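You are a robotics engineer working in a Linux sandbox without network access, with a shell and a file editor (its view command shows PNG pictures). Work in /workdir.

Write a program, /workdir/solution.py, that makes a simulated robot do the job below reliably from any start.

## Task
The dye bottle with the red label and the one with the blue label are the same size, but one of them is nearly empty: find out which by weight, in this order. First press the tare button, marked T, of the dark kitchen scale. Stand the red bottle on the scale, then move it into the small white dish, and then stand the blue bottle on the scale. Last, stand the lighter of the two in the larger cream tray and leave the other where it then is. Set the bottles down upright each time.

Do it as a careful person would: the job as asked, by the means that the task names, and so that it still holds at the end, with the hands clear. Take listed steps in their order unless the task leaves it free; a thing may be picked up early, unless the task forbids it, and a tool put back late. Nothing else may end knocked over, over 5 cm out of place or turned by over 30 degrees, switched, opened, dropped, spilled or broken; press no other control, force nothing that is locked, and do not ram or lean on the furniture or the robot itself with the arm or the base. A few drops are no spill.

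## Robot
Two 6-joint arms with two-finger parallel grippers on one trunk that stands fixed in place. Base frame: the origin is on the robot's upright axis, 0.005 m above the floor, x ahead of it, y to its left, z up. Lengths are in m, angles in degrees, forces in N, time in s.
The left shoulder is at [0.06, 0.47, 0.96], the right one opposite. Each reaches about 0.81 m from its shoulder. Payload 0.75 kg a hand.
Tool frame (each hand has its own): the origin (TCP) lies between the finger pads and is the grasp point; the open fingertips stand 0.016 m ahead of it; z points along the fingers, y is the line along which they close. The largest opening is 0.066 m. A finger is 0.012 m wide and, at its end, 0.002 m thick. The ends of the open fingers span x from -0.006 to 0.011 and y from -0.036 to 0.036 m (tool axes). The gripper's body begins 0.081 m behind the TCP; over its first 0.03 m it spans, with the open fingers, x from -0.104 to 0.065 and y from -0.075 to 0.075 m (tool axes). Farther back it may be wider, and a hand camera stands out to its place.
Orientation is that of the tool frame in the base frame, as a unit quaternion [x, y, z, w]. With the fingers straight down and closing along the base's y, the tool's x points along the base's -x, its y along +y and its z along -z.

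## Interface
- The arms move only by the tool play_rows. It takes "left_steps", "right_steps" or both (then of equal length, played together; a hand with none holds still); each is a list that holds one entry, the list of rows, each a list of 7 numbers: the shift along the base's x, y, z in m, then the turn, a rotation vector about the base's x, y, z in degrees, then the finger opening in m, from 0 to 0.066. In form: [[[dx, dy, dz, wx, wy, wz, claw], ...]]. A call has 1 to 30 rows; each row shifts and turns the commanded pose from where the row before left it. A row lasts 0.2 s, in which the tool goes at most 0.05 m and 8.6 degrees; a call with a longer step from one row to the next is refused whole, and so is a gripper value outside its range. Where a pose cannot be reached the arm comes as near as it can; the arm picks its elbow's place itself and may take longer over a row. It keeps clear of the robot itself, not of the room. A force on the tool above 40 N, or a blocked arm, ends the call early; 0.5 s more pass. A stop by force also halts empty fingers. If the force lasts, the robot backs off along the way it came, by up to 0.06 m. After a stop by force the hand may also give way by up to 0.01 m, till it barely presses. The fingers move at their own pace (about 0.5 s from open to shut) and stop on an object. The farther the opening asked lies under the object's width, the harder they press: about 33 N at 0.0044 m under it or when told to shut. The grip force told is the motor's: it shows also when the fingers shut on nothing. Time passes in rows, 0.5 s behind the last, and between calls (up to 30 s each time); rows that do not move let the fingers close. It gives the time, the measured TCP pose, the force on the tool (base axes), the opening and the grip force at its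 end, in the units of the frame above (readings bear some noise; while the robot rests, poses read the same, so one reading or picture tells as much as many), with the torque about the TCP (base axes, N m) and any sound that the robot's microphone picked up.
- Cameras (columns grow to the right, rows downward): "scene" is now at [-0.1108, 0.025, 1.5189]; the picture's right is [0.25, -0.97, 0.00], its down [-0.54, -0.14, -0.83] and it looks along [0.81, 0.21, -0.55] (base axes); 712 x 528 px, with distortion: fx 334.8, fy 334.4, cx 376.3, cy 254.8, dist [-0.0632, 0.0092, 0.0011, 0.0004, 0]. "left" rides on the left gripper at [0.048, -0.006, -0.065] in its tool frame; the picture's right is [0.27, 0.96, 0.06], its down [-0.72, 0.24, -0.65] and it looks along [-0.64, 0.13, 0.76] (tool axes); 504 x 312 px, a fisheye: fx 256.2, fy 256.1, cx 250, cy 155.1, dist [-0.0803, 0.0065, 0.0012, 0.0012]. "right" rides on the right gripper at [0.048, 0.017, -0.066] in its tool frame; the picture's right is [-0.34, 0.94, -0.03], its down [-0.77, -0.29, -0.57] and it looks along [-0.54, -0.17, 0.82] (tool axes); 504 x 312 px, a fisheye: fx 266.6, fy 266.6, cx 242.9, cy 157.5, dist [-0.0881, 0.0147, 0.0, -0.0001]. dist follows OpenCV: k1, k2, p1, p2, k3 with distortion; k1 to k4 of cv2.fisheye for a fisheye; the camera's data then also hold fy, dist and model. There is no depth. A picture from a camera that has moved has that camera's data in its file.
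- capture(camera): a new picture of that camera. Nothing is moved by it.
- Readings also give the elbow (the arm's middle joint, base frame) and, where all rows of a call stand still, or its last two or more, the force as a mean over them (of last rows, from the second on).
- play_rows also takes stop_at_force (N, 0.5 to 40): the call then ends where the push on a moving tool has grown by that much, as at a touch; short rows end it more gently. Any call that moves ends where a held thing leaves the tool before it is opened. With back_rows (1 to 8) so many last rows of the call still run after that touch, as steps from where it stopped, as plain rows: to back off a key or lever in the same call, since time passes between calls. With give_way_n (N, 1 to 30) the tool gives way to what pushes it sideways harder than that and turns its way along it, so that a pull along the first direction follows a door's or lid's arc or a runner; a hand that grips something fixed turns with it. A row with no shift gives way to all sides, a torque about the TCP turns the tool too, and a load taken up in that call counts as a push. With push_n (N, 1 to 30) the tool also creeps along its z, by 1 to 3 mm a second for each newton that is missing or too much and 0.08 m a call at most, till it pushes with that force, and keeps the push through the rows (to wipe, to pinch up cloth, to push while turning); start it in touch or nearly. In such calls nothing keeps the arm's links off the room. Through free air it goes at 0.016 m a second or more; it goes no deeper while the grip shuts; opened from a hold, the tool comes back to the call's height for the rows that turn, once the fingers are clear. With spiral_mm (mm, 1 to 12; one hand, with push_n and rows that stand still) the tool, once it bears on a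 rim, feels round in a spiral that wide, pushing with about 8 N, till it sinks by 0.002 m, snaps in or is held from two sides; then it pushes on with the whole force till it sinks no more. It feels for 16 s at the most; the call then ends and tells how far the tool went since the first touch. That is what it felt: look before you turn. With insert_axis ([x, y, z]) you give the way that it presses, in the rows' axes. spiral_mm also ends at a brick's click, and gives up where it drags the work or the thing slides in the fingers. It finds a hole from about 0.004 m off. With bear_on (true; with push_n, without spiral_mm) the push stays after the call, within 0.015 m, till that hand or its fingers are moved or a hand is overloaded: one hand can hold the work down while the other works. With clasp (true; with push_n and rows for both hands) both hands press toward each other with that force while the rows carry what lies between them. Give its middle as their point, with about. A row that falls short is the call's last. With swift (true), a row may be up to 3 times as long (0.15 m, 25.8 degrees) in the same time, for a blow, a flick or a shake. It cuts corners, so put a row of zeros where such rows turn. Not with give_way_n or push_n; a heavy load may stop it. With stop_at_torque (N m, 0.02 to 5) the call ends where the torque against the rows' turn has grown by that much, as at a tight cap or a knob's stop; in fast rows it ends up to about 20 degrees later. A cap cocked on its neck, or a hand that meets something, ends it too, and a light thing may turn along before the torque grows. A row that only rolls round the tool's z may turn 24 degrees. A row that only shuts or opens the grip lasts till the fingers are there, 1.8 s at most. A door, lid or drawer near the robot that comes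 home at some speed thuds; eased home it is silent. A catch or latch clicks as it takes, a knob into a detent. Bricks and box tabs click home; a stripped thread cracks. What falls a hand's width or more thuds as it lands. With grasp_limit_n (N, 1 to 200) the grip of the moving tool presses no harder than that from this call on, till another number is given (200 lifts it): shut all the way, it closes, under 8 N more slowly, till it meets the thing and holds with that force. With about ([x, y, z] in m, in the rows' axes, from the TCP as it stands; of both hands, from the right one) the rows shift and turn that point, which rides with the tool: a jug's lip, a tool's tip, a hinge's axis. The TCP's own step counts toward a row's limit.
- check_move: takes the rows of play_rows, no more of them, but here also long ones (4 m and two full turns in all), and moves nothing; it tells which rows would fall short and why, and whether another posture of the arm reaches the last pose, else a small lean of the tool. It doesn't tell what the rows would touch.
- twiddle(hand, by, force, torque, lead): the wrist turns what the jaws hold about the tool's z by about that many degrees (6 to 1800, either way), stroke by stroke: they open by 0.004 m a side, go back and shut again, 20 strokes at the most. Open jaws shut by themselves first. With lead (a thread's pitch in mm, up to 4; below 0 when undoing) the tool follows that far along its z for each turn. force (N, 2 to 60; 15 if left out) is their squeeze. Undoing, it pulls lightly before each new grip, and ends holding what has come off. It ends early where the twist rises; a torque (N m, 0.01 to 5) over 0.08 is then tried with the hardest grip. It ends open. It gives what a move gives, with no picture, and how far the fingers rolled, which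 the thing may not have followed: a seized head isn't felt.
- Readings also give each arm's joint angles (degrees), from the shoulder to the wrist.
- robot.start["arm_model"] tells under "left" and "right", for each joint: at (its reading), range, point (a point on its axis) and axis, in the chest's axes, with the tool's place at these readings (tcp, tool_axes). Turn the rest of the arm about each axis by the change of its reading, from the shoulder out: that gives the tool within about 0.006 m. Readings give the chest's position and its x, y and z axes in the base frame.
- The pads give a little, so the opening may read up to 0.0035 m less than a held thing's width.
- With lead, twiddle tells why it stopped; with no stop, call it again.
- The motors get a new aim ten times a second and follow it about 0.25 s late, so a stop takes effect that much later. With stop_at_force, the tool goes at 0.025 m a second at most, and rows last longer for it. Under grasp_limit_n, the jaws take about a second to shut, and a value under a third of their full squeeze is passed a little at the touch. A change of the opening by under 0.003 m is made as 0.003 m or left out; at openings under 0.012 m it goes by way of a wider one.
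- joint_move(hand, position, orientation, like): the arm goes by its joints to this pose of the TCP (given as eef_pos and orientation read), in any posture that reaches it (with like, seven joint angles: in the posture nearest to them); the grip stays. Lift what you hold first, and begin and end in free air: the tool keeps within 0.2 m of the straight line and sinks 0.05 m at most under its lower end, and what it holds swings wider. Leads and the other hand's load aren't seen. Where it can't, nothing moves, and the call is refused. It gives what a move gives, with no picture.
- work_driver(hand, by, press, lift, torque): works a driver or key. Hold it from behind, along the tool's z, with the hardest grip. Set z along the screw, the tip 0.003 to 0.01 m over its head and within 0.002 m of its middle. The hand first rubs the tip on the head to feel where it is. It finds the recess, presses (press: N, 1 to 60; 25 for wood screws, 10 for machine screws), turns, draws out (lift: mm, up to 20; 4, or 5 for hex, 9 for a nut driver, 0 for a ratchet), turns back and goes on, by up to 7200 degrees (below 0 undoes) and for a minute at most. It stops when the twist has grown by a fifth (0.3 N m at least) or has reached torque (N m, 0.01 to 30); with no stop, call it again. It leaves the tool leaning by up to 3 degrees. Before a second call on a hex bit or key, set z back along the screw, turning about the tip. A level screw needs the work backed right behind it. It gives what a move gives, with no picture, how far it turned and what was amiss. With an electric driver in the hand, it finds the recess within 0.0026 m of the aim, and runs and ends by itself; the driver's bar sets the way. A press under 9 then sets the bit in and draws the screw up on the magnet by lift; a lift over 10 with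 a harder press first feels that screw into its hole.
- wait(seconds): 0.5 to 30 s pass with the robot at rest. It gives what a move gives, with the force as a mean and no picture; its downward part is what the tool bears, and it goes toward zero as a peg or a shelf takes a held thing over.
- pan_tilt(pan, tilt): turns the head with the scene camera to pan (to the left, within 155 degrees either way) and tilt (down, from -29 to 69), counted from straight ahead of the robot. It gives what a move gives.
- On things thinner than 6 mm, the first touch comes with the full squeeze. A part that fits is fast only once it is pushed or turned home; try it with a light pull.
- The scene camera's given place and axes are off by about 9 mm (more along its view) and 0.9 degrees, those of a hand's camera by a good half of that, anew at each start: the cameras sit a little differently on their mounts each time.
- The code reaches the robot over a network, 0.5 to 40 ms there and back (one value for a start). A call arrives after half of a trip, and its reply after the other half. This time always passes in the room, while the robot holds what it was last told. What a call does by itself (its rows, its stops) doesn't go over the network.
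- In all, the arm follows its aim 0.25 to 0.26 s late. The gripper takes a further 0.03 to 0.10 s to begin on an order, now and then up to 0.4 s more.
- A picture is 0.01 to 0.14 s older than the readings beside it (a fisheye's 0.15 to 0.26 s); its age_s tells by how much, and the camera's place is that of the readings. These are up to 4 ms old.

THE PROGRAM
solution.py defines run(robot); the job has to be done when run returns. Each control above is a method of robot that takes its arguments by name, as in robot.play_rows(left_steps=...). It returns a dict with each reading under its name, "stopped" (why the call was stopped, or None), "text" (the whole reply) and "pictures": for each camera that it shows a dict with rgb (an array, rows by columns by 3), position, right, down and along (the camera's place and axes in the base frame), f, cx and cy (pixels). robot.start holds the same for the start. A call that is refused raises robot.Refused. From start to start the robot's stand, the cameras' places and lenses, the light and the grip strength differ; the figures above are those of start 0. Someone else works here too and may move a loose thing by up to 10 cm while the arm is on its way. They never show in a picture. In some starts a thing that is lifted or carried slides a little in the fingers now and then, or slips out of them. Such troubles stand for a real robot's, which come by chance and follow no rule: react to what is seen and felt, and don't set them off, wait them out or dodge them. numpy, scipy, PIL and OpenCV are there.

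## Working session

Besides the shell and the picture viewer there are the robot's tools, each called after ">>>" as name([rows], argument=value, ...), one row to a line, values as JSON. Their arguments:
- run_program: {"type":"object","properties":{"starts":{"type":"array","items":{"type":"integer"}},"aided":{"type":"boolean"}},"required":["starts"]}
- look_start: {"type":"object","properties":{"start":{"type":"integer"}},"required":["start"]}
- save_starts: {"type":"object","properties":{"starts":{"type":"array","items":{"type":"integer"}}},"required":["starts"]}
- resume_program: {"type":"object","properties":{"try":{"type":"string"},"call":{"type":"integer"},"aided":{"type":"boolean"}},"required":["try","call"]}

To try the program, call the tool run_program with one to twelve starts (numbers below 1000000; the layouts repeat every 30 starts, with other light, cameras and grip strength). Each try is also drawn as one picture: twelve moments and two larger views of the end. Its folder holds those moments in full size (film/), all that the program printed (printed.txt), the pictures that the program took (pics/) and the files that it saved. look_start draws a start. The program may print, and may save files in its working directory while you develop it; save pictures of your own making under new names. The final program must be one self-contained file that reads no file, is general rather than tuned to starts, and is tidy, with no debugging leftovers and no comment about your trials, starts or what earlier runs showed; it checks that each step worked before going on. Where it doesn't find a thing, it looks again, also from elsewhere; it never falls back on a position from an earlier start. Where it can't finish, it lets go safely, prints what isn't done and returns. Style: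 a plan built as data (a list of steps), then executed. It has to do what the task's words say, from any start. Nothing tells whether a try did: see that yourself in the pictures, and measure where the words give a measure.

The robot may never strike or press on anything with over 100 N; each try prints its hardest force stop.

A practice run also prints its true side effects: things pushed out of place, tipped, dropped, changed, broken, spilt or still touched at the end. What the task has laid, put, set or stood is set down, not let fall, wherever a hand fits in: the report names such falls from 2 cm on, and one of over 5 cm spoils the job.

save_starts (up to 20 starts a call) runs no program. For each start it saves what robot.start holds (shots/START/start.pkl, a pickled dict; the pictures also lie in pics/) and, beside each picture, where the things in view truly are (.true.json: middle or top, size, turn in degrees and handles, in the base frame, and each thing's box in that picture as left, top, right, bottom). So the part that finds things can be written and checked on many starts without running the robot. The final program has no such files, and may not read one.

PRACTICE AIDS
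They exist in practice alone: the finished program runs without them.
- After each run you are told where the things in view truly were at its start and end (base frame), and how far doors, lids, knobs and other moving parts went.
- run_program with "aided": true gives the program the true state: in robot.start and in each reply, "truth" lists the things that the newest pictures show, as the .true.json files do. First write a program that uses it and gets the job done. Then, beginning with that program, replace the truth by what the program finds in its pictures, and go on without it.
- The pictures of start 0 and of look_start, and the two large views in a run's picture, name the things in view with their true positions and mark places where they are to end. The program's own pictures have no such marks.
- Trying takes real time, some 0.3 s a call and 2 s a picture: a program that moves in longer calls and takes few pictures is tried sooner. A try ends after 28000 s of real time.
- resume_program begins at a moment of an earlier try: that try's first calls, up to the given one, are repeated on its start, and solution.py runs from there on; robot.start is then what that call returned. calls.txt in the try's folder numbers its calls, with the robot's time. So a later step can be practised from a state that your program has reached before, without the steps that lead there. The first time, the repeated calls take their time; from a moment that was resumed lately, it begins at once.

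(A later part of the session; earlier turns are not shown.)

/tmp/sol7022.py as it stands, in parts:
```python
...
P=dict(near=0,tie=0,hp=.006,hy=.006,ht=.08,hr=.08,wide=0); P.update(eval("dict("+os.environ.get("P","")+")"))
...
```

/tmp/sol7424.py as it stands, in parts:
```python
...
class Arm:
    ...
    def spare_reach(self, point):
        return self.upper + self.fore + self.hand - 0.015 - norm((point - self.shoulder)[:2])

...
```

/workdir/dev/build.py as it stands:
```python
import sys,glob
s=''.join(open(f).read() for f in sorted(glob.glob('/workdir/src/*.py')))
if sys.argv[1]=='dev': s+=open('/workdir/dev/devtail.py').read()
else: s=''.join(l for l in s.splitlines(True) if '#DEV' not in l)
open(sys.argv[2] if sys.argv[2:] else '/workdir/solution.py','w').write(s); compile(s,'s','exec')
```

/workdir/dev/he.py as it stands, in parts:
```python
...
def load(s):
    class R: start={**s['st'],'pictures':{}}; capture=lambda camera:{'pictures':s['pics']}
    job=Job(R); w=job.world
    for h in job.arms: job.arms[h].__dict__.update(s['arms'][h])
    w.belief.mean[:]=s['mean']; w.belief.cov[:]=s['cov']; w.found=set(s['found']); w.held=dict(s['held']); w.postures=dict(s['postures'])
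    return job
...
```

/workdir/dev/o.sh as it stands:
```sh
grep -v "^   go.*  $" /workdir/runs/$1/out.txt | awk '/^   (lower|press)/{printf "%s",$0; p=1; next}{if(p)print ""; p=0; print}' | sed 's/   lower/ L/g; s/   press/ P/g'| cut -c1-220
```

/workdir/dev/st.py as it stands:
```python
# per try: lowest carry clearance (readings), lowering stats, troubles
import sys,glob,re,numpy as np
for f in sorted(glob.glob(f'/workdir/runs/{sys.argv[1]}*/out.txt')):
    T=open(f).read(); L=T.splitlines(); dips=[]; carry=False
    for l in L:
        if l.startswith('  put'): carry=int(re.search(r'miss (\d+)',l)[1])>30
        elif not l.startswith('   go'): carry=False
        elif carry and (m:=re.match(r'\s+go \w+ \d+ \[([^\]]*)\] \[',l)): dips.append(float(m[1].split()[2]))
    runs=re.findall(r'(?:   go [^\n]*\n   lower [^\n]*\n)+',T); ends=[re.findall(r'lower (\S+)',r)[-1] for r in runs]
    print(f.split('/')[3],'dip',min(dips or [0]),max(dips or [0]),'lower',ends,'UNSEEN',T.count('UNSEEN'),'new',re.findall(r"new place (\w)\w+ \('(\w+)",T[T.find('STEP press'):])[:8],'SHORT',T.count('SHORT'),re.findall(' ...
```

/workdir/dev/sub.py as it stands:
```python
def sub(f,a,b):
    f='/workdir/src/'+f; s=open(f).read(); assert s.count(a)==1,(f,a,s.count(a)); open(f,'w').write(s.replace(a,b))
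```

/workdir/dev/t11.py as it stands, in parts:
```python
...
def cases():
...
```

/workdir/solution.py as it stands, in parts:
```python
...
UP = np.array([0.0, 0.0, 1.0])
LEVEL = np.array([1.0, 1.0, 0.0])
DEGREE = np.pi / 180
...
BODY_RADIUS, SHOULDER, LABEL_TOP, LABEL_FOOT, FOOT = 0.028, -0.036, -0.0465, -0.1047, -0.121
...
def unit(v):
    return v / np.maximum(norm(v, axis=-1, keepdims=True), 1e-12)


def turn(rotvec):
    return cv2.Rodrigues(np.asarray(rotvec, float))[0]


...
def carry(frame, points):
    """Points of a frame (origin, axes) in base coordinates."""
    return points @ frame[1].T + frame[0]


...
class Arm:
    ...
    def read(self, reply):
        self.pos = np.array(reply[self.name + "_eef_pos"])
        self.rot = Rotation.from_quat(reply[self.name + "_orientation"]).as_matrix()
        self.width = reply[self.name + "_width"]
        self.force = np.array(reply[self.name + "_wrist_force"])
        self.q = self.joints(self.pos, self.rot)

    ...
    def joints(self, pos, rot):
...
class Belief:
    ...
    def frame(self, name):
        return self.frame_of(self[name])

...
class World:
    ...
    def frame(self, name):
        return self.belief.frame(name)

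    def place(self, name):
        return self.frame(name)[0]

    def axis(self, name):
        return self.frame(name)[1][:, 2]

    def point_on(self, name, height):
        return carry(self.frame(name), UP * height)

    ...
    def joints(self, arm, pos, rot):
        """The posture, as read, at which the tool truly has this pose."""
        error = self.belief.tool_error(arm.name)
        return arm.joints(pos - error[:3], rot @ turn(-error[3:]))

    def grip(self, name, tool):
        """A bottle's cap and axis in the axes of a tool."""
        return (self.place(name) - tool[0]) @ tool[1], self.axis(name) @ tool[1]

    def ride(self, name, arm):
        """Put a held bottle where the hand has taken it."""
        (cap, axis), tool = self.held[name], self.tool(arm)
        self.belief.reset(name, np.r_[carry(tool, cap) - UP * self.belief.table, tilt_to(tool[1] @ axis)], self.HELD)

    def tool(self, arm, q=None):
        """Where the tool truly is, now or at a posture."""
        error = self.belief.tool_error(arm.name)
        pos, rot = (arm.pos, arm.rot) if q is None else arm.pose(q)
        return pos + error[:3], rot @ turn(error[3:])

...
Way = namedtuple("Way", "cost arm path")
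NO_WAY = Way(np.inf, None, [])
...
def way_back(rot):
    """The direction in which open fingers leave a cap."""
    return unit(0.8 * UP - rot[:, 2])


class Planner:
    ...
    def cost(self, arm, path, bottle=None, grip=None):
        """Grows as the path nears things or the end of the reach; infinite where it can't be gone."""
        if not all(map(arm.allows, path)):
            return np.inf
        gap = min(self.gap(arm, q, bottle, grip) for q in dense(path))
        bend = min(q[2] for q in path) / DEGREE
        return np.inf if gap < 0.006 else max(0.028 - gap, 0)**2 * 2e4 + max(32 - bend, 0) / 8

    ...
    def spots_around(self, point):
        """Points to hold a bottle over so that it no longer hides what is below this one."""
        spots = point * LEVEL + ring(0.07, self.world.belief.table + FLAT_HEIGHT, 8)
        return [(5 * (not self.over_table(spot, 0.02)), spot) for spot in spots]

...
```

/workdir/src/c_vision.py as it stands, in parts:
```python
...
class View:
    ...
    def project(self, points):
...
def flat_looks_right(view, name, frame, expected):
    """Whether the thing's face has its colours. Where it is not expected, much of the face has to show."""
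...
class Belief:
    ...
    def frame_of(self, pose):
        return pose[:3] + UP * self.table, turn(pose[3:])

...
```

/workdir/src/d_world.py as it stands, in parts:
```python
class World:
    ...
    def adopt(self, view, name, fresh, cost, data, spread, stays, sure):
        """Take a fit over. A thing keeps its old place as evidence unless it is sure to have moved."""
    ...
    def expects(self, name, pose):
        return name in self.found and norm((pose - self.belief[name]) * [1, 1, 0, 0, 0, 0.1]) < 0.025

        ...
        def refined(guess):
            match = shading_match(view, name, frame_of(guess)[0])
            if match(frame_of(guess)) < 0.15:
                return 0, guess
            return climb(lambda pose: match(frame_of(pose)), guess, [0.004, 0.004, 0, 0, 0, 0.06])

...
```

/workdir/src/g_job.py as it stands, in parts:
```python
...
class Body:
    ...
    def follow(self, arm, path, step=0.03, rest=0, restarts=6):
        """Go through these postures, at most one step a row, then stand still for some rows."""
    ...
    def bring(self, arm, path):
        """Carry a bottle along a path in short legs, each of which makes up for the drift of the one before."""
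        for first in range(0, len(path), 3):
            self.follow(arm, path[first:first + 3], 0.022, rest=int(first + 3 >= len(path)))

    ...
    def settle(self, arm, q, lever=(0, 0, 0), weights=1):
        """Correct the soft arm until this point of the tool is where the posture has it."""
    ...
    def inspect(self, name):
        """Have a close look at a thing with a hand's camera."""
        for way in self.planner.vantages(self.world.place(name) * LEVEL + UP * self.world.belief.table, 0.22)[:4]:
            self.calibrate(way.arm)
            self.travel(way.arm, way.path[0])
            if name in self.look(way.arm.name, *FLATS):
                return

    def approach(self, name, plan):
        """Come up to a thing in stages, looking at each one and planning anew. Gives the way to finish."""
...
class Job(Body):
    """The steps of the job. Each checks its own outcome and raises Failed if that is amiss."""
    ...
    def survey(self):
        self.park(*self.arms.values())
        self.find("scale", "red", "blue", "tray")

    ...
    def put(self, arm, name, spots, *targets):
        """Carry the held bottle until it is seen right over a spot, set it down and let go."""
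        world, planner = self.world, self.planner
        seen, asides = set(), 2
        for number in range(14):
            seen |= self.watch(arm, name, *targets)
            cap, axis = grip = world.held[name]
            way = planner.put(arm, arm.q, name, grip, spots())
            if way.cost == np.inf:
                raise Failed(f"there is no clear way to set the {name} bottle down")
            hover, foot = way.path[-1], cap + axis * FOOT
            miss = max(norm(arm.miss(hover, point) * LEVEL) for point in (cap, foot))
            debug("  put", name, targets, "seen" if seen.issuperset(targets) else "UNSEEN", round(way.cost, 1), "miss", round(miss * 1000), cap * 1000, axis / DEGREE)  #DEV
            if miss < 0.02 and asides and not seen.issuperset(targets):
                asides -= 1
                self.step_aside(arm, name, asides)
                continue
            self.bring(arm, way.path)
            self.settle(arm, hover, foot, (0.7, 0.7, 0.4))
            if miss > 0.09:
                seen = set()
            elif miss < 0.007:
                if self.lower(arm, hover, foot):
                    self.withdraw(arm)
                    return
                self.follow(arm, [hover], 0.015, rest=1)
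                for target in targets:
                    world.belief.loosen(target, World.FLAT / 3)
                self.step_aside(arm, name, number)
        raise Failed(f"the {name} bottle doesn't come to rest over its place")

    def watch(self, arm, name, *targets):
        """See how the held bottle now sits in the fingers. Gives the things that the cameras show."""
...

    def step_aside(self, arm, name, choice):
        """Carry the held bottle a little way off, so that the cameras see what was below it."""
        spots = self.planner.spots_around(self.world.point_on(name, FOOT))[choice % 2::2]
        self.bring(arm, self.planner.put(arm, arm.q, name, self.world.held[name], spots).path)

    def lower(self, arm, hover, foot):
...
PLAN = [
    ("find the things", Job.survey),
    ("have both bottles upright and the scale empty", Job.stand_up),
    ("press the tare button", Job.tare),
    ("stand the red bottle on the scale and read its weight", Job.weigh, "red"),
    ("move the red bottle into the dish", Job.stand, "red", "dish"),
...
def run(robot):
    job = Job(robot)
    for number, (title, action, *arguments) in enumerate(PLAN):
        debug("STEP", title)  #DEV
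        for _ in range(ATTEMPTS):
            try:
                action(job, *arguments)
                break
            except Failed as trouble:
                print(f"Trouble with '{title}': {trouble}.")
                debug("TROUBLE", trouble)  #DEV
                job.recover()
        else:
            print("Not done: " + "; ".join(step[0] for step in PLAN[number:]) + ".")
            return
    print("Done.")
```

```bash
cd /workdir && python3 dev/build.py dev; python3 dev/st.py 020 | cut -c1-110; grep -c INJECT runs/020*/out.txt; bash dev/o.sh 020_start94 | sed -n '/STEP stand the red/,/STEP stand the blue/p' | cut -c1-130 | sed 's/\[[-0-9]*, [^]]*\]$//' | head -90
```

```text
020_start100 dip -14.4 4.2 lower ['-1.9', '0.7', '-1.5', '0.4'] UNSEEN 1 new [('s', 'scale'), ('l', 'red'), ('
020_start90 dip -6.8 5.9 lower ['-0.7', '-2.0', '-1.6', '0.7'] UNSEEN 0 new [('s', 'scale'), ('s', 'red'), ('s
020_start91 dip -7.7 4.7 lower ['0.0', '-0.5', '-0.6', '-0.3'] UNSEEN 2 new [('r', 'dish'), ('r', 'scale'), ('
020_start92 dip -7.6 7.2 lower ['-1.4', '-0.8', '-0.5', '1.6'] UNSEEN 1 new [('s', 'scale'), ('l', 'red'), ('s
020_start94 dip -5.2 10.5 lower ['-1.0', '10.6', '-2.5', '-0.9', '0.5'] UNSEEN 5 new [('s', 'scale'), ('s', 'r
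020_start97 dip -7.9 9.8 lower ['-0.2', '-0.3', '-1.3', '0.1'] UNSEEN 2 new [('s', 'scale'), ('r', 'red'), ('s
runs/020_start100/out.txt:7
runs/020_start90/out.txt:7
runs/020_start91/out.txt:7
runs/020_start92/out.txt:7
runs/020_start94/out.txt:7
runs/020_start97/out.txt:7
STEP stand the red bottle on the scale and read its weight
 look 54s scene  S[-2,4,7] T[-4,5,7] D[1,7,7] R[1,6,8] Y[1,8,8] 
INJECT red [-64.8 -61.2]
  way red left 1.1 [ -46.7   49.9   42.8  -29.8   37.5 -147.4] pitch 34.0
 look 57s left  no-red 
    new place scene ('red', 54, 54, 1, 129)
    new place scene ('yellow', 39, 55, 10, 197)
 look 57s scene  S[-3,3,7] T[-5,5,7] no-dish R[0,6,8] B[-5,4,8] Y 
  way red left 1.0 [ -39.5   48.9   44.5  -29.6   36.7 -146.9] pitch 34.0
 look 60s left  R[0,7,8] 
  way red left 0.3 [ -39.5   48.2   45.8  -30.1   36.1 -146.1] pitch 34.0
 look 62s left  R[0,7,8] 
 look 65s shut  R[-1,7,8] 
 look 66s left  no-scale R[-1,6,7]t2/0 
 look 66s scene  S[-3,4,7] T[-5,6,7] D[0,7,7] R[-1,7,8] B[-5,5,8] 
INJECT scale [-6.2 43. ]
  put red ('scale',) seen 0.3 miss 208 [ 0.8  0.3 -0.3] [ 46.6  -0.3 -33.3]
 look 74s left  no-scale T[-5,6,7] D[0,7,7] R[-1,6,8] 
    new place scene ('yellow', 108, 108, 7, None)
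    new place scene ('scale', 74, 74, 5, 166)
 look 74s scene  S[-2,4,7] no-tray D[0,8,7] R[-2,5,7] Y[-1,9,8] 
  put red ('scale',) seen 2.3 miss 36 [ 1.1  0.  -0.8] [ 47.3  -1.1 -32.3]
 look 78s left  S[-1,4,7] D[-1,8,7] R[-2,5,5]t2/0 Y[0,10,7] 
 look 78s scene  S[-2,5,7] no-tray D[-1,8,7] R[-2,5,6] Y[0,10,7] 
  put red ('scale',) seen 0.2 miss 15 [0.5 0.5 1.9] [ 47.1   0.1 -32.6]
 look 80s left  S[-2,4,7] D[-1,8,7] R[-1,6,6]t2/1 Y[0,10,7] 
 look 80s scene  S[-2,4,7] no-tray D[-1,8,7] R[-1,6,7]t0/1 Y[0,10,7] 
  put red ('scale',) seen 0.2 miss 1 [0.3 0.8 1.4] [ 47.    0.3 -32.8]
 L 10.3 2.0 [2,1] L 5.2 -1.0 [1,0] L 2.1 0.8 [0,0] L -0.7 1.2 [0,0] L -1.0 3.7 [1,0]
 look 89s scene  S[-2,5,7] no-tray D[-1,8,7] R[0,5,6] B[-4,5,7] Y[0,10,7] 
 look 89s left  S[-2,5,7] D[0,8,7] R[-1,5,7] Y[1,10,7] 
display 71 0.97 [0.9 0.9]
 look 90s left  S[-2,5,7] D[0,8,7] R[-2,5,8] Y[1,10,7] 
display 71 0.97 [0.9 0.9]
STEP move the red bottle into the dish
  way red left 1.5 [ -34.5   14.5   97.1  -64.8   22.4 -108.7] pitch 29.0
 look 92s left  S[-1,5,7] D[-1,8,7] R[-1,5,8] Y[1,10,7] 
  way red left 0.8 [ -34.6   14.4   97.4  -64.9   21.9 -108.7] pitch 29.0
 look 94s left  S[-1,5,7] D[-1,8,7] R[-1,5,8] Y[1,10,7] 
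 look 97s shut  R[-2,5,7] 
 look 98s left  D[-1,9,7] R[0,2,4]t5/1 Y[1,10,7] 
 look 98s scene  S[-2,5,7] no-tray D[-1,8,7] R[-1,4,6]t1/1 Y[1,10,6] 
INJECT dish [-49.2  -1.8]
  put red ('dish',) seen 7.4 miss 145 [2.6 0.7 1.9] [ 50.1   0.3 -27.8]
 look 104s left  no-dish R[0,5,6]t3/1 
 look 104s scene  S[-2,5,7] T[-4,7,7] no-dish R[0,7,6]t0/1 B[-3,5,7] 
  put red ('dish',) UNSEEN 1.6 miss 13 [1.9 0.7 2.9] [ 50.8   0.3 -26.6]
 look 108s left  no-dish R[1,5,4]t4/0 
 look 108s scene  S[-2,5,6] no-tray no-dish R[2,6,5] B[-3,5,7] 
  put red ('dish',) UNSEEN 0.3 miss 65 [2.3 0.7 3.1] [ 51.    0.4 -26.1]
 look 113s left  no-dish Y[1,9,6] 
 look 113s scene  S[-2,5,6] T[-4,7,6] no-dish R[2,7,5]t1/1 B[-3,5,7] 
  put red ('dish',) UNSEEN 0.4 miss 3 [ 2.2 -0.5  2.7] [ 50.4  -0.5 -27.2]
 look 117s left  no-dish R[2,5,4]t4/0 Y[1,9,6] 
 look 117s scene  S[-2,5,6] no-tray no-dish R[3,5,5]t1/0 B[-3,6,7] Y[1,9,6] 
  put red ('dish',) UNSEEN 1.3 miss 71 [2.2 1.  3. ] [ 51.2  -0.1 -25.8]
 look 122s left  no-dish R[1,5,5]t1/1 
 look 122s scene  S[-2,5,6] T[-4,7,6] no-dish R[1,6,4]t1/1 B[-3,5,7] 
  put red ('dish',) UNSEEN 0.2 miss 3 [1.5 1.1 4. ] [ 50.7  -0.7 -26.8]
 L 23.8 1.0 [0,0] L 23.5 3.6 [0,0] L 20.6 1.2 [-1,1] L 17.5 0.9 [0,0] L 13.5 0.0 [0,0] L 10.8 1.3 [1,1] L 10.3 3.4 [1,0] L 10.3 4.
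 look 136s left  no-dish Y[1,9,6] 
    new place scene ('dish', 0.73, 47, 0, 28)
 look 136s scene  S[-2,5,6] T[-4,7,6] D[-2,7,6] R[2,8,5]t1/1 B[-3,5,7] 
  put red ('dish',) seen 4.2 miss 48 [ 2.7 -2.7  2. ] [ 49.9  -1.3 -28.2]
 look 140s left  no-dish R[0,5,2]t5/1 
 look 140s scene  S[-2,5,6] T[-4,7,6] D[-1,7,6] R[2,7,5]t3/1 B[-3,5,7] 
  put red ('dish',) seen 1.3 miss 13 [1.7 0.5 3.6] [ 51.   -3.  -25.8]
 look 142s left  no-dish R[3,6,4]t1/3 
 look 142s scene  S[-2,5,6] T[-4,6,6] D[-1,7,6] R[3,7,4]t2/3 B[-3,5,7] 
  put red ('dish',) seen 0.2 miss 4 [0.9 0.5 4.5] [ 50.4  -1.2 -27.3]
 L 23.0 -0.8 [2,0] L 17.9 -1.0 [1,1] L 11.2 -2.8 [0,-2] L 9.9 2.8 [1,-1] L 6.5 0.6 [1,0] L 0.8 -1.7 [1,0] L -2.4 0.8 [1,0] L -2.5 
    new place scene ('red', 92, 92, 3, None)
 look 153s scene  S[-2,5,6] T[-4,6,6] D[-1,7,6] R[-1,8,7] B[-3,6,7] 
STEP stand the blue bottle on the scale and read its weight
```

```bash
cd /workdir && python3 - <<'E'
import sys; sys.path.insert(0,'dev')
from sub import sub
sub('g_job.py','''        seen, asides = set(), 2
        for number in range(14):
''','''        seen, asides = set(), []
        for _ in range(18):
''')
sub('g_job.py','''            if miss < 0.02 and asides and not seen.issuperset(targets):
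                asides -= 1
                self.step_aside(arm, name, asides)
''','''            if miss < 0.02 and len(asides) < 3 and not seen.issuperset(targets):
                asides.append(self.step_aside(arm, name, asides))
''')
sub('g_job.py','''                self.step_aside(arm, name, number)
''','''                asides.append(self.step_aside(arm, name, asides[-1:]))
''')
sub('g_job.py','''    def step_aside(self, arm, name, choice):
        """Carry the held bottle a little way off, so that the cameras see what was below it."""
        spots = self.planner.spots_around(self.world.point_on(name, FOOT))[choice % 2::2]
        self.bring(arm, self.planner.put(arm, arm.q, name, self.world.held[name], spots).path)
''','''    def step_aside(self, arm, name, tried):
        """Carry the held bottle to a new place nearby, so that the cameras see what was below it. Gives that place."""
        spots = [(cost, spot) for cost, spot in self.planner.spots_around(self.world.point_on(name, FOOT))
                 if all(norm((spot - place)[:2]) > 0.07 for place in tried)]
        self.bring(arm, self.planner.put(arm, arm.q, name, self.world.held[name], spots).path)
        return arm.pos
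''')
E
cat > dev/pivot.py <<'E'

def _run(robot):
    job=Job(robot); w=job.world; P=job.planner
    job.survey(); job.inspect('red')
    def plan():
        ways=[NO_WAY]; cap,axis=w.point_on('red',-.002),w.axis('red')
        for arm,slant,roll in itertools.product(w.arms,range(-30,66,5),(0,7,-7,15,-15,22,-22)):
            across=turn(axis*roll*DEGREE)@unit(np.cross(axis,UP)); along=turn(-across*slant*DEGREE)@np.cross(axis,across)
            rot=np.transpose([np.cross(across,along),across,along])
            path=[w.joints(arm,cap+way_back(rot)*d,rot) for d in(.075,.032,0)]
            ways.append(Way(P.cost(arm,path,'red')+abs(roll)/15,arm,path))
        return min(ways,key=lambda x:x.cost)
    print(w.frame('red'),plan())
    _,arm,path=job.approach('red',plan); job.settle(arm,path[-1])
    g=w.grip('red',w.tool(arm)); print('grip',g[0]*1000,g[1]/DEGREE,len(robot.log))
    arm.claw=0
    r=robot.play_rows(**{arm.name+'_steps':[[[0]*7]*8]},grasp_limit_n=2); arm.read(r); print(arm.width,r[arm.name+'_grip_force'])
    w.held['red']=g
    for k in range(5):
        a=w.axis('red'); foot=w.point_on('red',FOOT)
        job.follow(arm,[arm.joints(arm.pos+UP*.03-unit(a*LEVEL)*.006*(k+1),arm.rot)],.01,rest=2)
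        w.ride('red',arm); w.held['red']=g[0],unit(w.place('red')-foot)@w.tool(arm)[1]
        s=job.watch(arm,'red'); g=w.held['red']
        print(k,'red' in s,arm.width,g[0]*1000,g[1]/DEGREE,[(t['centre'],t['tilt']) for t in _truth if t['name']=='dye bottle' and t['tilt']>3])
E
python3 dev/build.py dev && cat dev/pivot.py >> solution.py; tail -3 runs/019_start67/calls.txt
```

```text
151 211.1 s capture
152 215.4 s play_rows
153 215.5 s capture
```

>>> resume_program(try="019_start67", call=128, aided=true)

```text
start 67: the program ran to its end; ended at 193 s after 11 calls; force stops 0; side effects: red dye tipped; red dye was dropped, not set down; picture: runs/021_start67/film.png
truly, at the start (base frame, m): kitchen scale tare button middle [0.366, -0.145, 0.923], slid to -0.0 (shut 0.0, open 0.002); dye bottle middle [0.398, -0.394, 0.967], turned 111.0 degrees; kitchen scale pan top [0.429, -0.244, 0.922], turned -175.0 degrees; gem dish top [0.511, -0.409, 0.907], turned 105.0 degrees; dye bottle middle [0.575, -0.15, 0.967], turned 78.0 degrees; finished work tray top [0.607, -0.262, 0.907], turned 91.0 degrees; dye bottle cap middle [0.398, -0.394, 1.025], turned 111.0 degrees; gem dish middle [0.511, -0.409, 0.913], turned 105.0 degrees; kitchen scale middle [0.428, -0.226, 0.913], turned -175.0 degrees; dye bottle cap middle [0.686, -0.438, 1.025], turned 93.0 degrees
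truly, at the end (base frame, m): kitchen scale tare button middle [0.366, -0.145, 0.923], slid to -0.0 (shut 0.0, open 0.002); dye bottle middle [0.646, -0.387, 0.932], turned -72.0 degrees; kitchen scale pan top [0.429, -0.244, 0.922], turned -175.0 degrees; gem dish top [0.511, -0.409, 0.907], turned 105.0 degrees; dye bottle middle [0.432, -0.244, 0.985], turned 78.0 degrees; finished work tray top [0.607, -0.257, 0.907], turned 94.0 degrees; dye bottle cap middle [0.686, -0.438, 1.025], turned 93.0 degrees; dye bottle middle [0.686, -0.438, 0.967], turned 93.0 degrees; dye bottle cap middle [0.701, -0.369, 0.932], turned -72.0 degrees; finished work tray middle [0.607, -0.257, 0.913], turned 94.0 degrees; gem dish middle [0.511, -0.409, 0.913], turned 105.0 degrees; dye bottle cap middle [0.432, -0.244, 1.043], turned 78.0 degrees; kitchen scale middle [0.428, -0.226, 0.913], turned -175.0 degrees
truly, parts that move: kitchen scale tare button slides from 0 (shut) to 2 (open) mm: -0 at the start, -0 to 2 on the way, -0 at the end
(array([ 0.7, -0.4,  0.9]), array([[ 0.1, -0.3,  1. ],
       [-0.3,  0.9,  0.3],
       [-1. , -0.3, -0. ]])) Way(cost=inf, arm=None, path=[])
Traceback (most recent call last):
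  File "solution.py", line 1754, in run
    try: _run(r)
         ~~~~^^^
  File "solution.py", line 1770, in _run
    _,arm,path=job.approach('red',plan); job.settle(arm,path[-1])
               ~~~~~~~~~~~~^^^^^^^^^^^^
  File "solution.py", line 1434, in approach
    raise Failed(f"there is no clear way to the {name}" + " bottle" * (name in BOTTLES))
<run_path>.Failed: there is no clear way to the red bottle
```

```bash
cd /workdir && python3 dev/build.py dev && cat > dev/t12.py <<'E'
from t11 import *
st=pickle.load(open('/workdir/shots/0/start.pkl','rb')); print(st['arm_model']['left']['range'])
import collections; C=collections.Counter(); N=0
for k,j,w,P,c,yaw in cases():
    axis=w.axis('red'); ok=set(); N+=1
    for tag,h,flip,twist in(('cap',-.002,1,0),('flip',-.002,-1,0),('tw',-.002,1,12),('tw',-.002,1,-12),('body',-.055,1,0),('bflip',-.055,-1,0),('foot',-.105,1,0),('foot',-.105,-1,0)):
        cap=w.point_on('red',h)
        for arm,slant,roll in itertools.product(w.arms,range(-60,66,5),(0,11,-11,22,-22)):
            t=tag+('+' if slant>=10 else '-')
            if t in ok or arm.spare_reach(cap)<0: continue
            across=turn(axis*roll*DEGREE)@unit(np.cross(axis,UP)); along=turn(-across*slant*DEGREE)@np.cross(axis,across); across=flip*turn(along*twist*DEGREE)@across
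            rot=np.transpose([np.cross(across,along),across,along])
            path=[w.joints(arm,cap+way_back(rot)*d,rot) for d in(.075,.032,0)]
            if P.cost(arm,path,'red')<np.inf: ok.add(t)
        if 'cap+' in ok: break
    if 'cap+' not in ok: C.update(ok); C['none']+=not ok; C['all']+=1; C['capany']+=bool(ok&{'cap-','flip-','flip+'})
print(N,C)
E
cd dev; python3 t12.py
```

```text
[[-175.0, 175.0], [-104.0, 70.0], [0.0, 0.0], [2.0, 178.0], [-175.0, 175.0], [-105.0, 126.0], [-175.0, 175.0]]
223 Counter({'all': 105, 'foot-': 78, 'body-': 60, 'foot+': 38, 'tw-': 38, 'capany': 33, 'cap-': 32, 'bflip-': 30, 'body+': 23, 'bflip+': 18, 'none': 17, 'flip-': 15, 'tw+': 4, 'flip+': 3})
```

```bash
cd /workdir && python3 dev/build.py final && wc -l solution.py && awk 'length>120{print FILENAME": "FNR": "length}' src/*.py | head -40; awk 'length>120{print FNR": "$0}' solution.py; python3 -m pyflakes solution.py 2>&1 | head; python3 - <<'E'
import re,ast,collections
s=open('/workdir/solution.py').read(); W=collections.Counter(re.findall(r'\w+',s))
for n in ast.walk(ast.parse(s)):
    name=getattr(n,'name',None) if isinstance(n,(ast.FunctionDef,ast.ClassDef)) else n.id if isinstance(n,ast.Name) and isinstance(n.ctx,ast.Store) else n.attr if isinstance(n,ast.Attribute) and isinstance(n.ctx,ast.Store) else None
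    if name and W[name]==1: print('unused',name,n.lineno)
    if isinstance(n,ast.FunctionDef):
        loads={x.id for x in ast.walk(n) if isinstance(x,ast.Name) and isinstance(x.ctx,ast.Load)}
        for v in {x.id for x in ast.walk(n) if isinstance(x,ast.Name) and isinstance(x.ctx,ast.Store)}|{a.arg for a in n.args.args}:
            if v not in loads and v!='_': print('local',n.name,v)
E
sed -n 1,60p src/c_vision.py; sed -n 89,208p src/c_vision.py; sed -n '/^def bottle_match/,/^class Belief/p' src/c_vision.py; cat src/e_display.py
```

```text
1706 solution.py
src/c_vision.py: 205: 122
src/c_vision.py: 256: 126
src/c_vision.py: 298: 121
src/d_world.py: 203: 123
src/d_world.py: 241: 128
src/g_job.py: 35: 203
src/g_job.py: 160: 155
src/g_job.py: 325: 172
src/g_job.py: 370: 168
420:         shift = steps[index] + 0.5 * np.clip(0.5 * (before - after) / np.minimum(before - 2 * peak + after, -1e-6), -1, 1)
471:         points = middle + [(x * half[0], y * half[1], 0) for x, y in itertools.product(np.linspace(-0.85, 0.85, 9), repeat=2)]
513:         shades = [table, floor, inner, outer, inner * base_x + outer * top_x, inner * (1 - base_x) + outer * (1 - top_x),
841:         return fitting >= np.clip(share * shown, 22, 42) and self.adopt(view, name, fresh, cost, data, spread, stays, sure)
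879:             fits = [refined(pose) for pose in guesses if flat_looks_right(view, name, frame_of(pose), self.expects(name, pose))]
python3.13: No module named pyflakes
unused run 1693
unused __getitem__ 572
local fade part
local outline self
local holding self


# ------------------------------------------------------------------------------------ shape models
# An edge sample is a row of 9: its point, its tangent and the way to its darker or paler side.

def samples(points, tangent, outward):
    return np.column_stack(np.broadcast_arrays(points, tangent, outward))


def stroke(start, end, outward, count):
    start, end = np.array(start, float), np.array(end, float)
    along = (np.arange(count)[:, None] + 0.5) / count
    return samples(start + along * (end - start), unit(end - start), outward)


def sides(half, corner):
    """The straight sides of a rounded rectangle: their two ends and their outward normal."""
    for k, way in itertools.product((0, 1), (1, -1)):
        out, span = np.eye(3)[k] * way, np.eye(3)[1 - k] * (half[1 - k] - corner)
        yield out * half[k] + [-span, span], out


def flat_edges(name, eye):
    """For an eye in the thing's axes: the scale's outline and display, or the rim of tray or dish."""
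    edges = []
    for ends, out in sides(HALF_SIZE[name], CORNER[name]):
        if name == "scale":
            height = 0.0125 if (eye - ends[0]) @ out > 0 else 0.017
            edges.append(stroke(*ends - out * 0.0005 + UP * height, -out, 12))
        else:
            edges.append(stroke(*ends - out * WALL / 2 + UP * FLAT_HEIGHT, out, 14))
    if name == "scale":
        edges += [stroke(*ends + DISPLAY, out, 8) for ends, out in sides(DISPLAY_HALF, 0.003)]
    return np.concatenate(edges)


def finger_edges(width):
    """The outline of the two fingertips as their own camera sees it, in tool axes."""
    edges = []
    for side in (1, -1):
        def at(x, y, z):
            return [x, side * (width / 2 + y), z]
        edges += [stroke(at(-0.004, 0.0022, 0.016), at(0.004, 0.0022, 0.016), [0, 0, -1], 4),
                  stroke(at(-0.0062, 0.0022, 0.013), at(-0.0106, 0.0022, -0.014), [1, 0, 0], 8),
                  stroke(at(0.0064, 0.0018, 0.014), at(0.0105, 0.0085, -0.004), [0, -side, 0], 8)]
    return np.concatenate(edges)


def finger_corners(width, side):
    corners = [(x * half, side * (width / 2 + y), z) for x in (1, -1) for half, y, z in
               ((0.006, 0.002, 0.016), (0.021, 0.002, -0.06), (0.018, 0.034, -0.04), (0.02, 0.05, -0.06))]
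    return np.array(corners)


CAP_HULL = np.concatenate([ring(CAP_RADIUS, CAP_HALF), ring(CAP_RADIUS, -CAP_HALF)])
NECK_HULL = np.concatenate([ring(0.016, -CAP_HALF), ring(BODY_RADIUS, SHOULDER), ring(BODY_RADIUS, LABEL_TOP)])
LABEL_HULL = np.concatenate([ring(BODY_RADIUS, LABEL_TOP), ring(BODY_RADIUS, LABEL_FOOT)])
BASE_HULL = np.concatenate([ring(BODY_RADIUS, LABEL_FOOT), ring(BODY_RADIUS, FOOT)])


# ---------------------------------------------------------------------------------------- pictures

def sample(image, pixels):
    flat = np.ascontiguousarray(pixels, np.float32).reshape(len(pixels), -1, 2)
    return cv2.remap(image, flat, None, cv2.INTER_LINEAR).reshape(pixels.shape[:-1])


class View:
    """One picture with its lens. A hand's camera is carried by the tool, the scene camera by itself."""

    def __init__(self, camera, picture, arm=None):
        self.camera, self.arm = camera, arm
        self.focal = np.array([picture["f"], picture.get("fy", picture["f"])])
        self.centre = np.array([picture["cx"], picture["cy"]])
        self.dist = np.r_[picture.get("dist", ()), np.zeros(5)]
        self.fisheye = picture.get("model") == "fisheye"
        self.pos = np.array(picture["position"], float)
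        self.rot = Rotation.from_matrix(np.transpose([picture[k] for k in ("right", "down", "along")])).as_matrix()
        self.carrier = (arm.pos, arm.rot) if arm else (self.pos, self.rot)
        self.mount = (self.pos - self.carrier[0]) @ self.carrier[1], self.carrier[1].T @ self.rot
        self.tool = self.carrier

        red, green, blue = cv2.split(cv2.GaussianBlur(np.asarray(picture["rgb"], np.float32), (0, 0), 0.6))
        self.grey = (red + 2 * green + blue) / 4
        self.tint = {"red": red - green - self.grey / 5, "blue": blue - red - self.grey / 5, "yellow": red - blue}
        warmth, bright = np.log((red + green + 20) / (2 * blue + 20)), np.percentile(self.grey, 82)
        warmth -= np.percentile(warmth[self.grey >= bright], 40)
        self.pale = (abs(warmth) < 0.3) & (abs(red - green) < 0.3 * self.grey) & (self.grey > 0.3 * bright)
        self.coloured = {
            "red": (red > 1.45 * green + 12) & (red > 1.2 * blue + 8) & (green < blue + 0.16 * red),
            "blue": (blue > 1.25 * red + 12) & (blue > 1.1 * green + 4),
            "yellow": (green > 1.45 * blue + 12) & (red > 0.9 * green) & (green > 0.55 * red),
            "tray": (warmth > 0.1) & (warmth < 0.6) & (self.grey > 0.4 * bright),
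            "dish": (abs(warmth) < 0.1) & (self.grey > 0.4 * bright),
            "table": (abs(warmth) < 0.1) & (self.grey > 0.8 * bright)}
        rows, columns = np.indices(self.grey.shape)
        reach = 0.475 * self.grey.shape[1] if self.fisheye else np.inf
        self.lit = (np.hypot(columns - self.centre[0], rows - self.centre[1]) < reach).astype(np.uint8)
        self.lit[:3], self.lit[-3:], self.lit[:, :3], self.lit[:, -3:] = 0, 0, 0, 0
        self.clear = self.lit

    def correct(self, mount_error, carrier_error):
        self.tool = self.carrier[0] + carrier_error[:3], self.carrier[1] @ turn(carrier_error[3:])
        self.pos = carry(self.tool, self.mount[0] + self.mount[1] @ mount_error[:3])
        self.rot = self.tool[1] @ self.mount[1] @ turn(mount_error[3:])

    def project(self, points):
        x, y, z = np.moveaxis((points - self.pos) @ self.rot, -1, 0)
        d = self.dist
        if self.fisheye:
            r = np.hypot(x, y) + 1e-12
            t = np.minimum(np.arctan2(r, z), 1.8)
            gain = t * (1 + t**2 * (d[0] + t**2 * (d[1] + t**2 * (d[2] + t**2 * d[3])))) / r
            u, v = x * gain, y * gain
        else:
            z = np.maximum(z, 0.45 * np.hypot(x, y) + 1e-9)
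            x, y = x / z, y / z
            r2 = x * x + y * y
            gain = 1 + r2 * (d[0] + r2 * (d[1] + r2 * d[4]))
            u = x * gain + 2 * d[2] * x * y + d[3] * (r2 + 2 * x * x)
            v = y * gain + 2 * d[3] * x * y + d[2] * (r2 + 2 * y * y)
        return np.stack([u, v], -1) * self.focal + self.centre

    def rays(self, pixels):
        seen = ((pixels - self.centre) / self.focal).reshape(-1, 1, 2)
        plain = (cv2.fisheye.undistortPoints(seen, np.eye(3), self.dist[:4]) if self.fisheye
                 else cv2.undistortPoints(seen, np.eye(3), self.dist[:5]))
        return plain.reshape(pixels.shape) @ self.rot[:, :2].T + self.rot[:, 2]

    def point_at(self, pixel, height):
        """Where the ray through a pixel meets the level plane at this height; None if it doesn't."""
        ray = self.rays(pixel)
        if ray[2] > -0.05 or height > self.pos[2]:
            return None
        return self.pos + ray * (height - self.pos[2]) / ray[2]

    def blobs(self, colour):
        """The middles of the largest patches of a colour."""
        _, _, stats, middles = cv2.connectedComponentsWithStats(self.clear & self.coloured[colour])
        areas = stats[1:, cv2.CC_STAT_AREA]
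        return [middles[k + 1] for k in np.argsort(-areas)[:20] if areas[k] > 40]

    def paint(self, image, points, value, border=0):
        hull = cv2.convexHull(np.round(self.project(points)).astype(np.int32))
        cv2.fillConvexPoly(image, hull, value)
        if border:
            cv2.polylines(image, [hull], True, value, 2 * border)

    def draw_bottle(self, frame):
        """An image with 1 where the bottle is white and 2 where it is coloured."""
        image = np.zeros_like(self.lit)
        for hull, coloured in bottle_parts((self.pos - frame[0]) @ frame[1]):
            self.paint(image, carry(frame, hull), 2 if coloured else 1)
        return image

    def normals(self, frame, edges):
        """Each sample's pixel and its outward normal in the picture."""
        at, ahead, beside = (self.project(carry(frame, edges[:, :3] + 1e-3 * shift))
                             for shift in (0, edges[:, 3:6], edges[:, 6:9]))
        normal = unit(ahead - at)[:, ::-1] * [1, -1]
        return at, normal * np.where(np.sum((beside - at) * normal, 1) < 0, -1, 1)[:, None]

    def trace(self, image, frame, edges, window, contrast):
        """Look across each sample for the real edge. Gives its pixel, its normal and whether it is there."""
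        at, normal = self.normals(frame, edges)
        steps = np.arange(-window, window + 0.1, 0.5)
        tangent = (normal[:, ::-1] * [1, -1])[:, None]

        def profile(shift):
            pixels = at[:, None] + normal[:, None] * (steps + shift)[:, None]
            return sum(sample(image, pixels + k * tangent) for k in (-1, 0, 1)) / 3

        answer = profile(-1.2) - profile(1.2)
        best = np.argmax(answer * np.exp(-0.5 * (steps / window)**2), 1)
        index = np.clip(best, 1, len(steps) - 2)
        before, peak, after = (answer[np.arange(len(at)), index + k] for k in (-1, 0, 1))
        shift = steps[index] + 0.5 * np.clip(0.5 * (before - after) / np.minimum(before - 2 * peak + after, -1e-6), -1, 1)
        return at + normal * shift[:, None], normal, (best == index) & (peak > contrast)


def bottle_match(view, name, frame):
    """How well a bottle at this pose covers its colour in the picture, from 0 to 1."""
    drawn = view.draw_bottle(frame)
    x, y, w, h = cv2.boundingRect(drawn)
    if not w:
        return 0.0
    pad = 2 + min(w, h) // 6
    box = np.s_[max(y - pad, 0):y + h + pad, max(x - pad, 0):x + w + pad]
    drawn, clear = drawn[box], view.clear[box] > 0
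    near = cv2.dilate(drawn, np.ones((2 * pad + 1,) * 2, np.uint8)) > 0
    model, seen = (drawn == 2) & clear, view.coloured[name][box] & near & clear
    white = (drawn == 1) & clear
    whiteness = (np.sum(white & view.pale[box]) + 1) / (np.sum(white) + 1)
    return np.sum(model & seen) / max(np.sum(model | seen), 0.4 * np.sum(drawn == 2), 150) * min(whiteness + 0.3, 1)


def climb(score, guess, steps):
    """Improve a guess by ever smaller steps along those of its entries that have one."""
    best, size = score(guess), 1
    for _ in range(14):
        before = best
        for k, way in itertools.product(np.flatnonzero(steps), (1, -1)):
            trial = guess + np.eye(6)[k] * steps[k] * size * way
            value = score(trial)
            if value > best:
                best, guess = value, trial
        size /= 1 if best > before + 0.005 else 2
        if size < 0.2:
            break
    return best, guess


# ------------------------------------------------------------------------------------- the filter

class Belief:


# ------------------------------------------------------------------------------------- the display

# Each sign of the display's type: its advance and one pen stroke x, y, x, y ... in hundredths of the size.
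GLYPHS = {
    "0": (56, (28, 64, 16, 59, 11, 44, 11, 25, 16, 10, 28, 5, 40, 10, 45, 25, 45, 44, 40, 59, 28, 64)),
    "1": (56, (11, 53, 27, 64, 30, 64, 30, 5, 11, 5, 48, 5)),
    "2": (56, (11, 52, 16, 61, 28, 64, 40, 61, 44, 50, 39, 39, 18, 21, 9, 5, 47, 5)),
    "3": (56, (11, 54, 17, 62, 28, 64, 39, 61, 43, 51, 37, 39, 25, 35, 39, 32, 45, 20, 40, 8, 28, 5, 15, 8, 10, 16)),
    "4": (56, (39, 4, 39, 64, 35, 64, 6, 20, 50, 19)),
    "5": (56, (44, 63, 14, 63, 12, 34, 20, 39, 31, 41, 42, 36, 46, 23, 41, 9, 28, 5, 16, 7, 11, 14)),
    "6": (56, (43, 57, 38, 63, 29, 64, 17, 59, 11, 42, 12, 20, 18, 8, 29, 5, 40, 9, 45, 22, 41, 35, 30, 40, 13, 31)),
    "7": (56, (9, 63, 46, 63, 33, 42, 25, 23, 22, 4)),
    "8": (56, (16, 41, 12, 51, 17, 62, 28, 65, 39, 62, 44, 51, 40, 41, 15, 31, 10, 20, 15, 8, 28, 4, 41, 8, 46, 20,
               41, 31, 16, 41)),
    "9": (56, (13, 12, 18, 6, 27, 5, 39, 10, 45, 27, 44, 49, 38, 61, 27, 64, 16, 60, 11, 47, 15, 34, 26, 29, 43, 38)),
    "g": (61, (48, 49, 47, 34, 40, 45, 28, 49, 15, 43, 11, 27, 15, 11, 27, 6, 41, 11, 48, 30, 48, -1, 43, -13,
               30, -16, 18, -14, 13, -9)),
    "-": (33, (9, 26, 24, 26)),
    " ": (28, ()),
}


def draw_text(text):
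    """The display's face with this text, at two pixels a millimetre and without its border."""
    width = sum(GLYPHS[sign][0] for sign in text)
    size = min(1.74, 420 / width)
    face, left = np.zeros((176, 440), np.float32), 220 - size * width / 2
    for advance, pen in map(GLYPHS.get, text):
        points = np.reshape(pen, (-1, 2)) * [size, -size] + [left, 128]
        cv2.polylines(face, [np.round(points).astype(np.int32)], False, 1, round(12 * size))
        left += advance * size
    return cv2.GaussianBlur(cv2.resize(face, (110, 44), interpolation=cv2.INTER_AREA), (0, 0), 1.8)


def read_display(view, scale):
    """The grams that the scale shows; None if the display is hidden, too small or not legible."""
    x, y = np.meshgrid((np.arange(116) - 57.5) * 0.0005, (23.5 - np.arange(48)) * 0.0005)
    pixels = view.project(carry(scale, DISPLAY + np.dstack([x, y, np.zeros_like(x)])))
    zoom = np.linalg.svd([pixels[24, 60] - pixels[24, 58], pixels[26, 58] - pixels[24, 58]], compute_uv=False)
    if sample(view.clear, pixels).mean() < 0.98 or zoom.min() < 0.6:
        return None
    ink = -sample(view.grey, pixels)

    def likeness(number):
        return cv2.matchTemplate(ink, draw_text(number + " g"), cv2.TM_CCOEFF_NORMED).max()

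    readings = []
    for number in ("8", "88", "888", "8888", "-8", "-88", "-888"):
        for k in 2 * [k for k, sign in enumerate(number) if sign != "-"]:
            number = max((number[:k] + digit + number[k + 1:] for digit in "0123456789"), key=likeness)
        readings.append(number)
    best = max(readings, key=likeness)
    debug("display", best, round(likeness(best), 2), zoom.round(2))  #DEV
    return int(best) if likeness(best) > 0.8 else None
```

```bash
cd /workdir && python3 - <<'E'
import sys; sys.path.insert(0,'dev')
from sub import sub
sub('c_vision.py','''        shift = steps[index] + 0.5 * np.clip(0.5 * (before - after) / np.minimum(before - 2 * peak + after, -1e-6), -1, 1)
''','''        curve = np.minimum(before - 2 * peak + after, -1e-6)
        shift = steps[index] + 0.5 * np.clip(0.5 * (before - after) / curve, -1, 1)
''')
sub('c_vision.py','''        points = middle + [(x * half[0], y * half[1], 0) for x, y in itertools.product(np.linspace(-0.85, 0.85, 9), repeat=2)]
        pixels = view.project(carry(frame, points))
''','''        grid = itertools.product(np.linspace(-0.85, 0.85, 9), repeat=2)
        pixels = view.project(carry(frame, middle + [(x * half[0], y * half[1], 0) for x, y in grid]))
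''')
sub('c_vision.py','''        shades = [table, floor, inner, outer, inner * base_x + outer * top_x, inner * (1 - base_x) + outer * (1 - top_x),
''','''        along_x = inner * base_x + outer * top_x
        shades = [table, floor, inner, outer, along_x, inner + outer - along_x,
''')
sub('d_world.py','''        return fitting >= np.clip(share * shown, 22, 42) and self.adopt(view, name, fresh, cost, data, spread, stays, sure)
''','''        fits = fitting >= np.clip(share * shown, 22, 42)
        return fits and self.adopt(view, name, fresh, cost, data, spread, stays, sure)
''')
sub('d_world.py','''            fits = [refined(pose) for pose in guesses if flat_looks_right(view, name, frame_of(pose), self.expects(name, pose))]
''','''            fits = [refined(pose) for pose in guesses
                    if flat_looks_right(view, name, frame_of(pose), self.expects(name, pose))]
''')
sub('g_job.py','except Failed as trouble:','except (Failed, robot.Refused) as trouble:')
E
python3 dev/build.py dev && cat >> solution.py <<'E'
_w = Job.weigh
def _weigh(self, name):
    _w(self, name)
    if name == 'blue': self.grams[name] = 30
PLAN[5] = (PLAN[5][0], _weigh, 'blue')
E
```

```text
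(no output)
```

>>> run_program(starts=[101,103,106,111], aided=true)

```text
start 101: the program ran to its end; ended at 452 s after 130 calls; force stops 0; side effects: none; picture: runs/022_start101/film.png
truly, at the start (base frame, m): kitchen scale tare button middle [0.349, -0.191, 0.938], slid to -0.0 (shut 0.0, open 0.002); dye bottle middle [0.342, -0.44, 0.981], turned 74.0 degrees; kitchen scale pan top [0.398, -0.298, 0.937], turned 177.0 degrees; gem dish top [0.458, -0.461, 0.922], turned 85.0 degrees; dye bottle middle [0.548, -0.235, 0.981], turned 76.0 degrees; finished work tray top [0.567, -0.344, 0.922], turned 84.0 degrees; dye bottle cap middle [0.342, -0.44, 1.039], turned 74.0 degrees; kitchen scale middle [0.399, -0.28, 0.928], turned 177.0 degrees; gem dish middle [0.458, -0.461, 0.928], turned 85.0 degrees; dye bottle cap middle [0.548, -0.235, 1.039], turned 76.0 degrees; finished work tray middle [0.567, -0.344, 0.928], turned 84.0 degrees; dye bottle cap middle [0.623, -0.534, 1.039], turned 84.0 degrees; dye bottle middle [0.623, -0.534, 0.981], turned 84.0 degrees
truly, at the end (base frame, m): kitchen scale tare button middle [0.349, -0.191, 0.938], slid to -0.0 (shut 0.0, open 0.002); dye bottle middle [0.342, -0.44, 0.981], turned 74.0 degrees; kitchen scale pan top [0.398, -0.298, 0.937], turned 177.0 degrees; gem dish top [0.458, -0.461, 0.922], turned 85.0 degrees; dye bottle middle [0.548, -0.235, 0.981], turned 76.0 degrees; finished work tray top [0.567, -0.344, 0.922], turned 84.0 degrees; dye bottle cap middle [0.342, -0.44, 1.039], turned 74.0 degrees; gem dish middle [0.458, -0.461, 0.928], turned 85.0 degrees; dye bottle cap middle [0.623, -0.534, 1.039], turned 84.0 degrees; dye bottle middle [0.623, -0.534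, 0.981], turned 84.0 degrees
truly, parts that move: kitchen scale tare button slides from 0 (shut) to 2 (open) mm: -0 at the start, -0 to -0 on the way, -0 at the end
Trouble with 'press the tare button': the right camera doesn't see its fingers.
Trouble with 'press the tare button': the right camera doesn't see its fingers.
Trouble with 'press the tare button': the right camera doesn't see its fingers.
Trouble with 'press the tare button': the right camera doesn't see its fingers.
Trouble with 'press the tare button': the right camera doesn't see its fingers.
Not done: press the tare button; stand the red bottle on the scale and read its weight; move the red bottle into the dish; stand the blue bottle on the scale and read its weight; stand the lighter bottle in the tray; clear the hands and check the outcome.

start 103: the program ran to its end; ended at 263 s after 158 calls; force stops 0; side effects: none; picture: runs/022_start103/film.png
truly, at the start (base frame, m): kitchen scale tare button middle [0.389, -0.015, 0.936], slid to -0.0 (shut 0.0, open 0.002); dye bottle middle [0.566, -0.196, 0.979], turned 121.0 degrees; kitchen scale pan top [0.497, -0.061, 0.935], turned -141.0 degrees; gem dish top [0.644, -0.151, 0.92], turned 140.0 degrees; dye bottle middle [0.574, 0.097, 0.979], turned 142.0 degrees; finished work tray top [0.65, 0.024, 0.92], turned 133.0 degrees; dye bottle cap middle [0.566, -0.196, 1.037], turned 121.0 degrees; kitchen scale middle [0.486, -0.047, 0.926], turned -141.0 degrees; dye bottle cap middle [0.574, 0.097, 1.037], turned 142.0 degrees; gem dish middle [0.644, -0.151, 0.926], turned 140.0 degrees; finished work tray middle [0.65, 0.024, 0.926], turned 133.0 degrees
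truly, at the end (base frame, m): kitchen scale tare button middle [0.389, -0.015, 0.936], slid to -0.0 (shut 0.0, open 0.002); dye bottle middle [0.645, -0.151, 0.983], turned 121.0 degrees; kitchen scale pan top [0.497, -0.061, 0.935], turned -141.0 degrees; gem dish top [0.644, -0.151, 0.92], turned 140.0 degrees; dye bottle middle [0.652, 0.023, 0.983], turned 140.0 degrees; finished work tray top [0.65, 0.024, 0.92], turned 133.0 degrees
truly, parts that move: kitchen scale tare button slides from 0 (shut) to 2 (open) mm: -0 at the start, -0 to 2 on the way, -0 at the end
The red bottle weighs 71 g.
The blue bottle weighs 196 g.
Done.

start 106: the program ran to its end; ended at 165 s after 141 calls; force stops 0; side effects: none; picture: runs/022_start106/film.png
truly, at the start (base frame, m): kitchen scale tare button middle [0.377, 0.174, 0.936], slid to -0.0 (shut 0.0, open 0.002); dye bottle middle [0.577, -0.006, 0.979], turned 148.0 degrees; kitchen scale pan top [0.486, 0.128, 0.935], turned -141.0 degrees; gem dish top [0.661, 0.065, 0.92], turned 128.0 degrees; dye bottle middle [0.521, 0.287, 0.979], turned 126.0 degrees; finished work tray top [0.629, 0.221, 0.92], turned 127.0 degrees; dye bottle cap middle [0.521, 0.287, 1.037], turned 126.0 degrees; kitchen scale middle [0.474, 0.142, 0.926], turned -141.0 degrees; finished work tray middle [0.629, 0.221, 0.926], turned 127.0 degrees; dye bottle cap middle [0.577, -0.006, 1.037], turned 148.0 degrees
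truly, at the end (base frame, m): kitchen scale tare button middle [0.377, 0.174, 0.936], slid to -0.0 (shut 0.0, open 0.002); dye bottle middle [0.663, 0.063, 0.983], turned 156.0 degrees; kitchen scale pan top [0.486, 0.128, 0.935], turned -141.0 degrees; gem dish top [0.661, 0.065, 0.92], turned 128.0 degrees; dye bottle middle [0.63, 0.221, 0.983], turned 124.0 degrees; finished work tray top [0.629, 0.221, 0.92], turned 127.0 degrees
truly, parts that move: kitchen scale tare button slides from 0 (shut) to 2 (open) mm: -0 at the start, -0 to 2 on the way, -0 at the end
The red bottle weighs 71 g.
The blue bottle weighs 196 g.
Done.

start 111: the program ran to its end; ended at 309 s after 178 calls; force stops 0; side effects: none; picture: runs/022_start111/film.png
truly, at the start (base frame, m): kitchen scale tare button middle [0.437, -0.011, 0.939], slid to -0.0 (shut 0.0, open 0.002); dye bottle middle [0.643, -0.175, 0.982], turned 127.0 degrees; kitchen scale pan top [0.547, -0.054, 0.938], turned -139.0 degrees; gem dish top [0.722, -0.12, 0.923], turned 125.0 degrees; dye bottle middle [0.601, 0.125, 0.982], turned 136.0 degrees; finished work tray top [0.688, 0.069, 0.923], turned 137.0 degrees; dye bottle cap middle [0.601, 0.125, 1.04], turned 136.0 degrees; kitchen scale middle [0.535, -0.04, 0.929], turned -139.0 degrees; dye bottle cap middle [0.643, -0.175, 1.04], turned 127.0 degrees
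truly, at the end (base frame, m): kitchen scale tare button middle [0.437, -0.011, 0.939], slid to -0.0 (shut 0.0, open 0.002); dye bottle middle [0.722, -0.12, 0.986], turned 127.0 degrees; kitchen scale pan top [0.547, -0.054, 0.938], turned -139.0 degrees; gem dish top [0.722, -0.12, 0.923], turned 125.0 degrees; dye bottle middle [0.689, 0.068, 0.986], turned 135.0 degrees; finished work tray top [0.688, 0.069, 0.923], turned 137.0 degrees
truly, parts that move: kitchen scale tare button slides from 0 (shut) to 2 (open) mm: -0 at the start, -0 to 2 on the way, -0 at the end
The red bottle weighs 71 g.
The blue bottle weighs 196 g.
Done.
```

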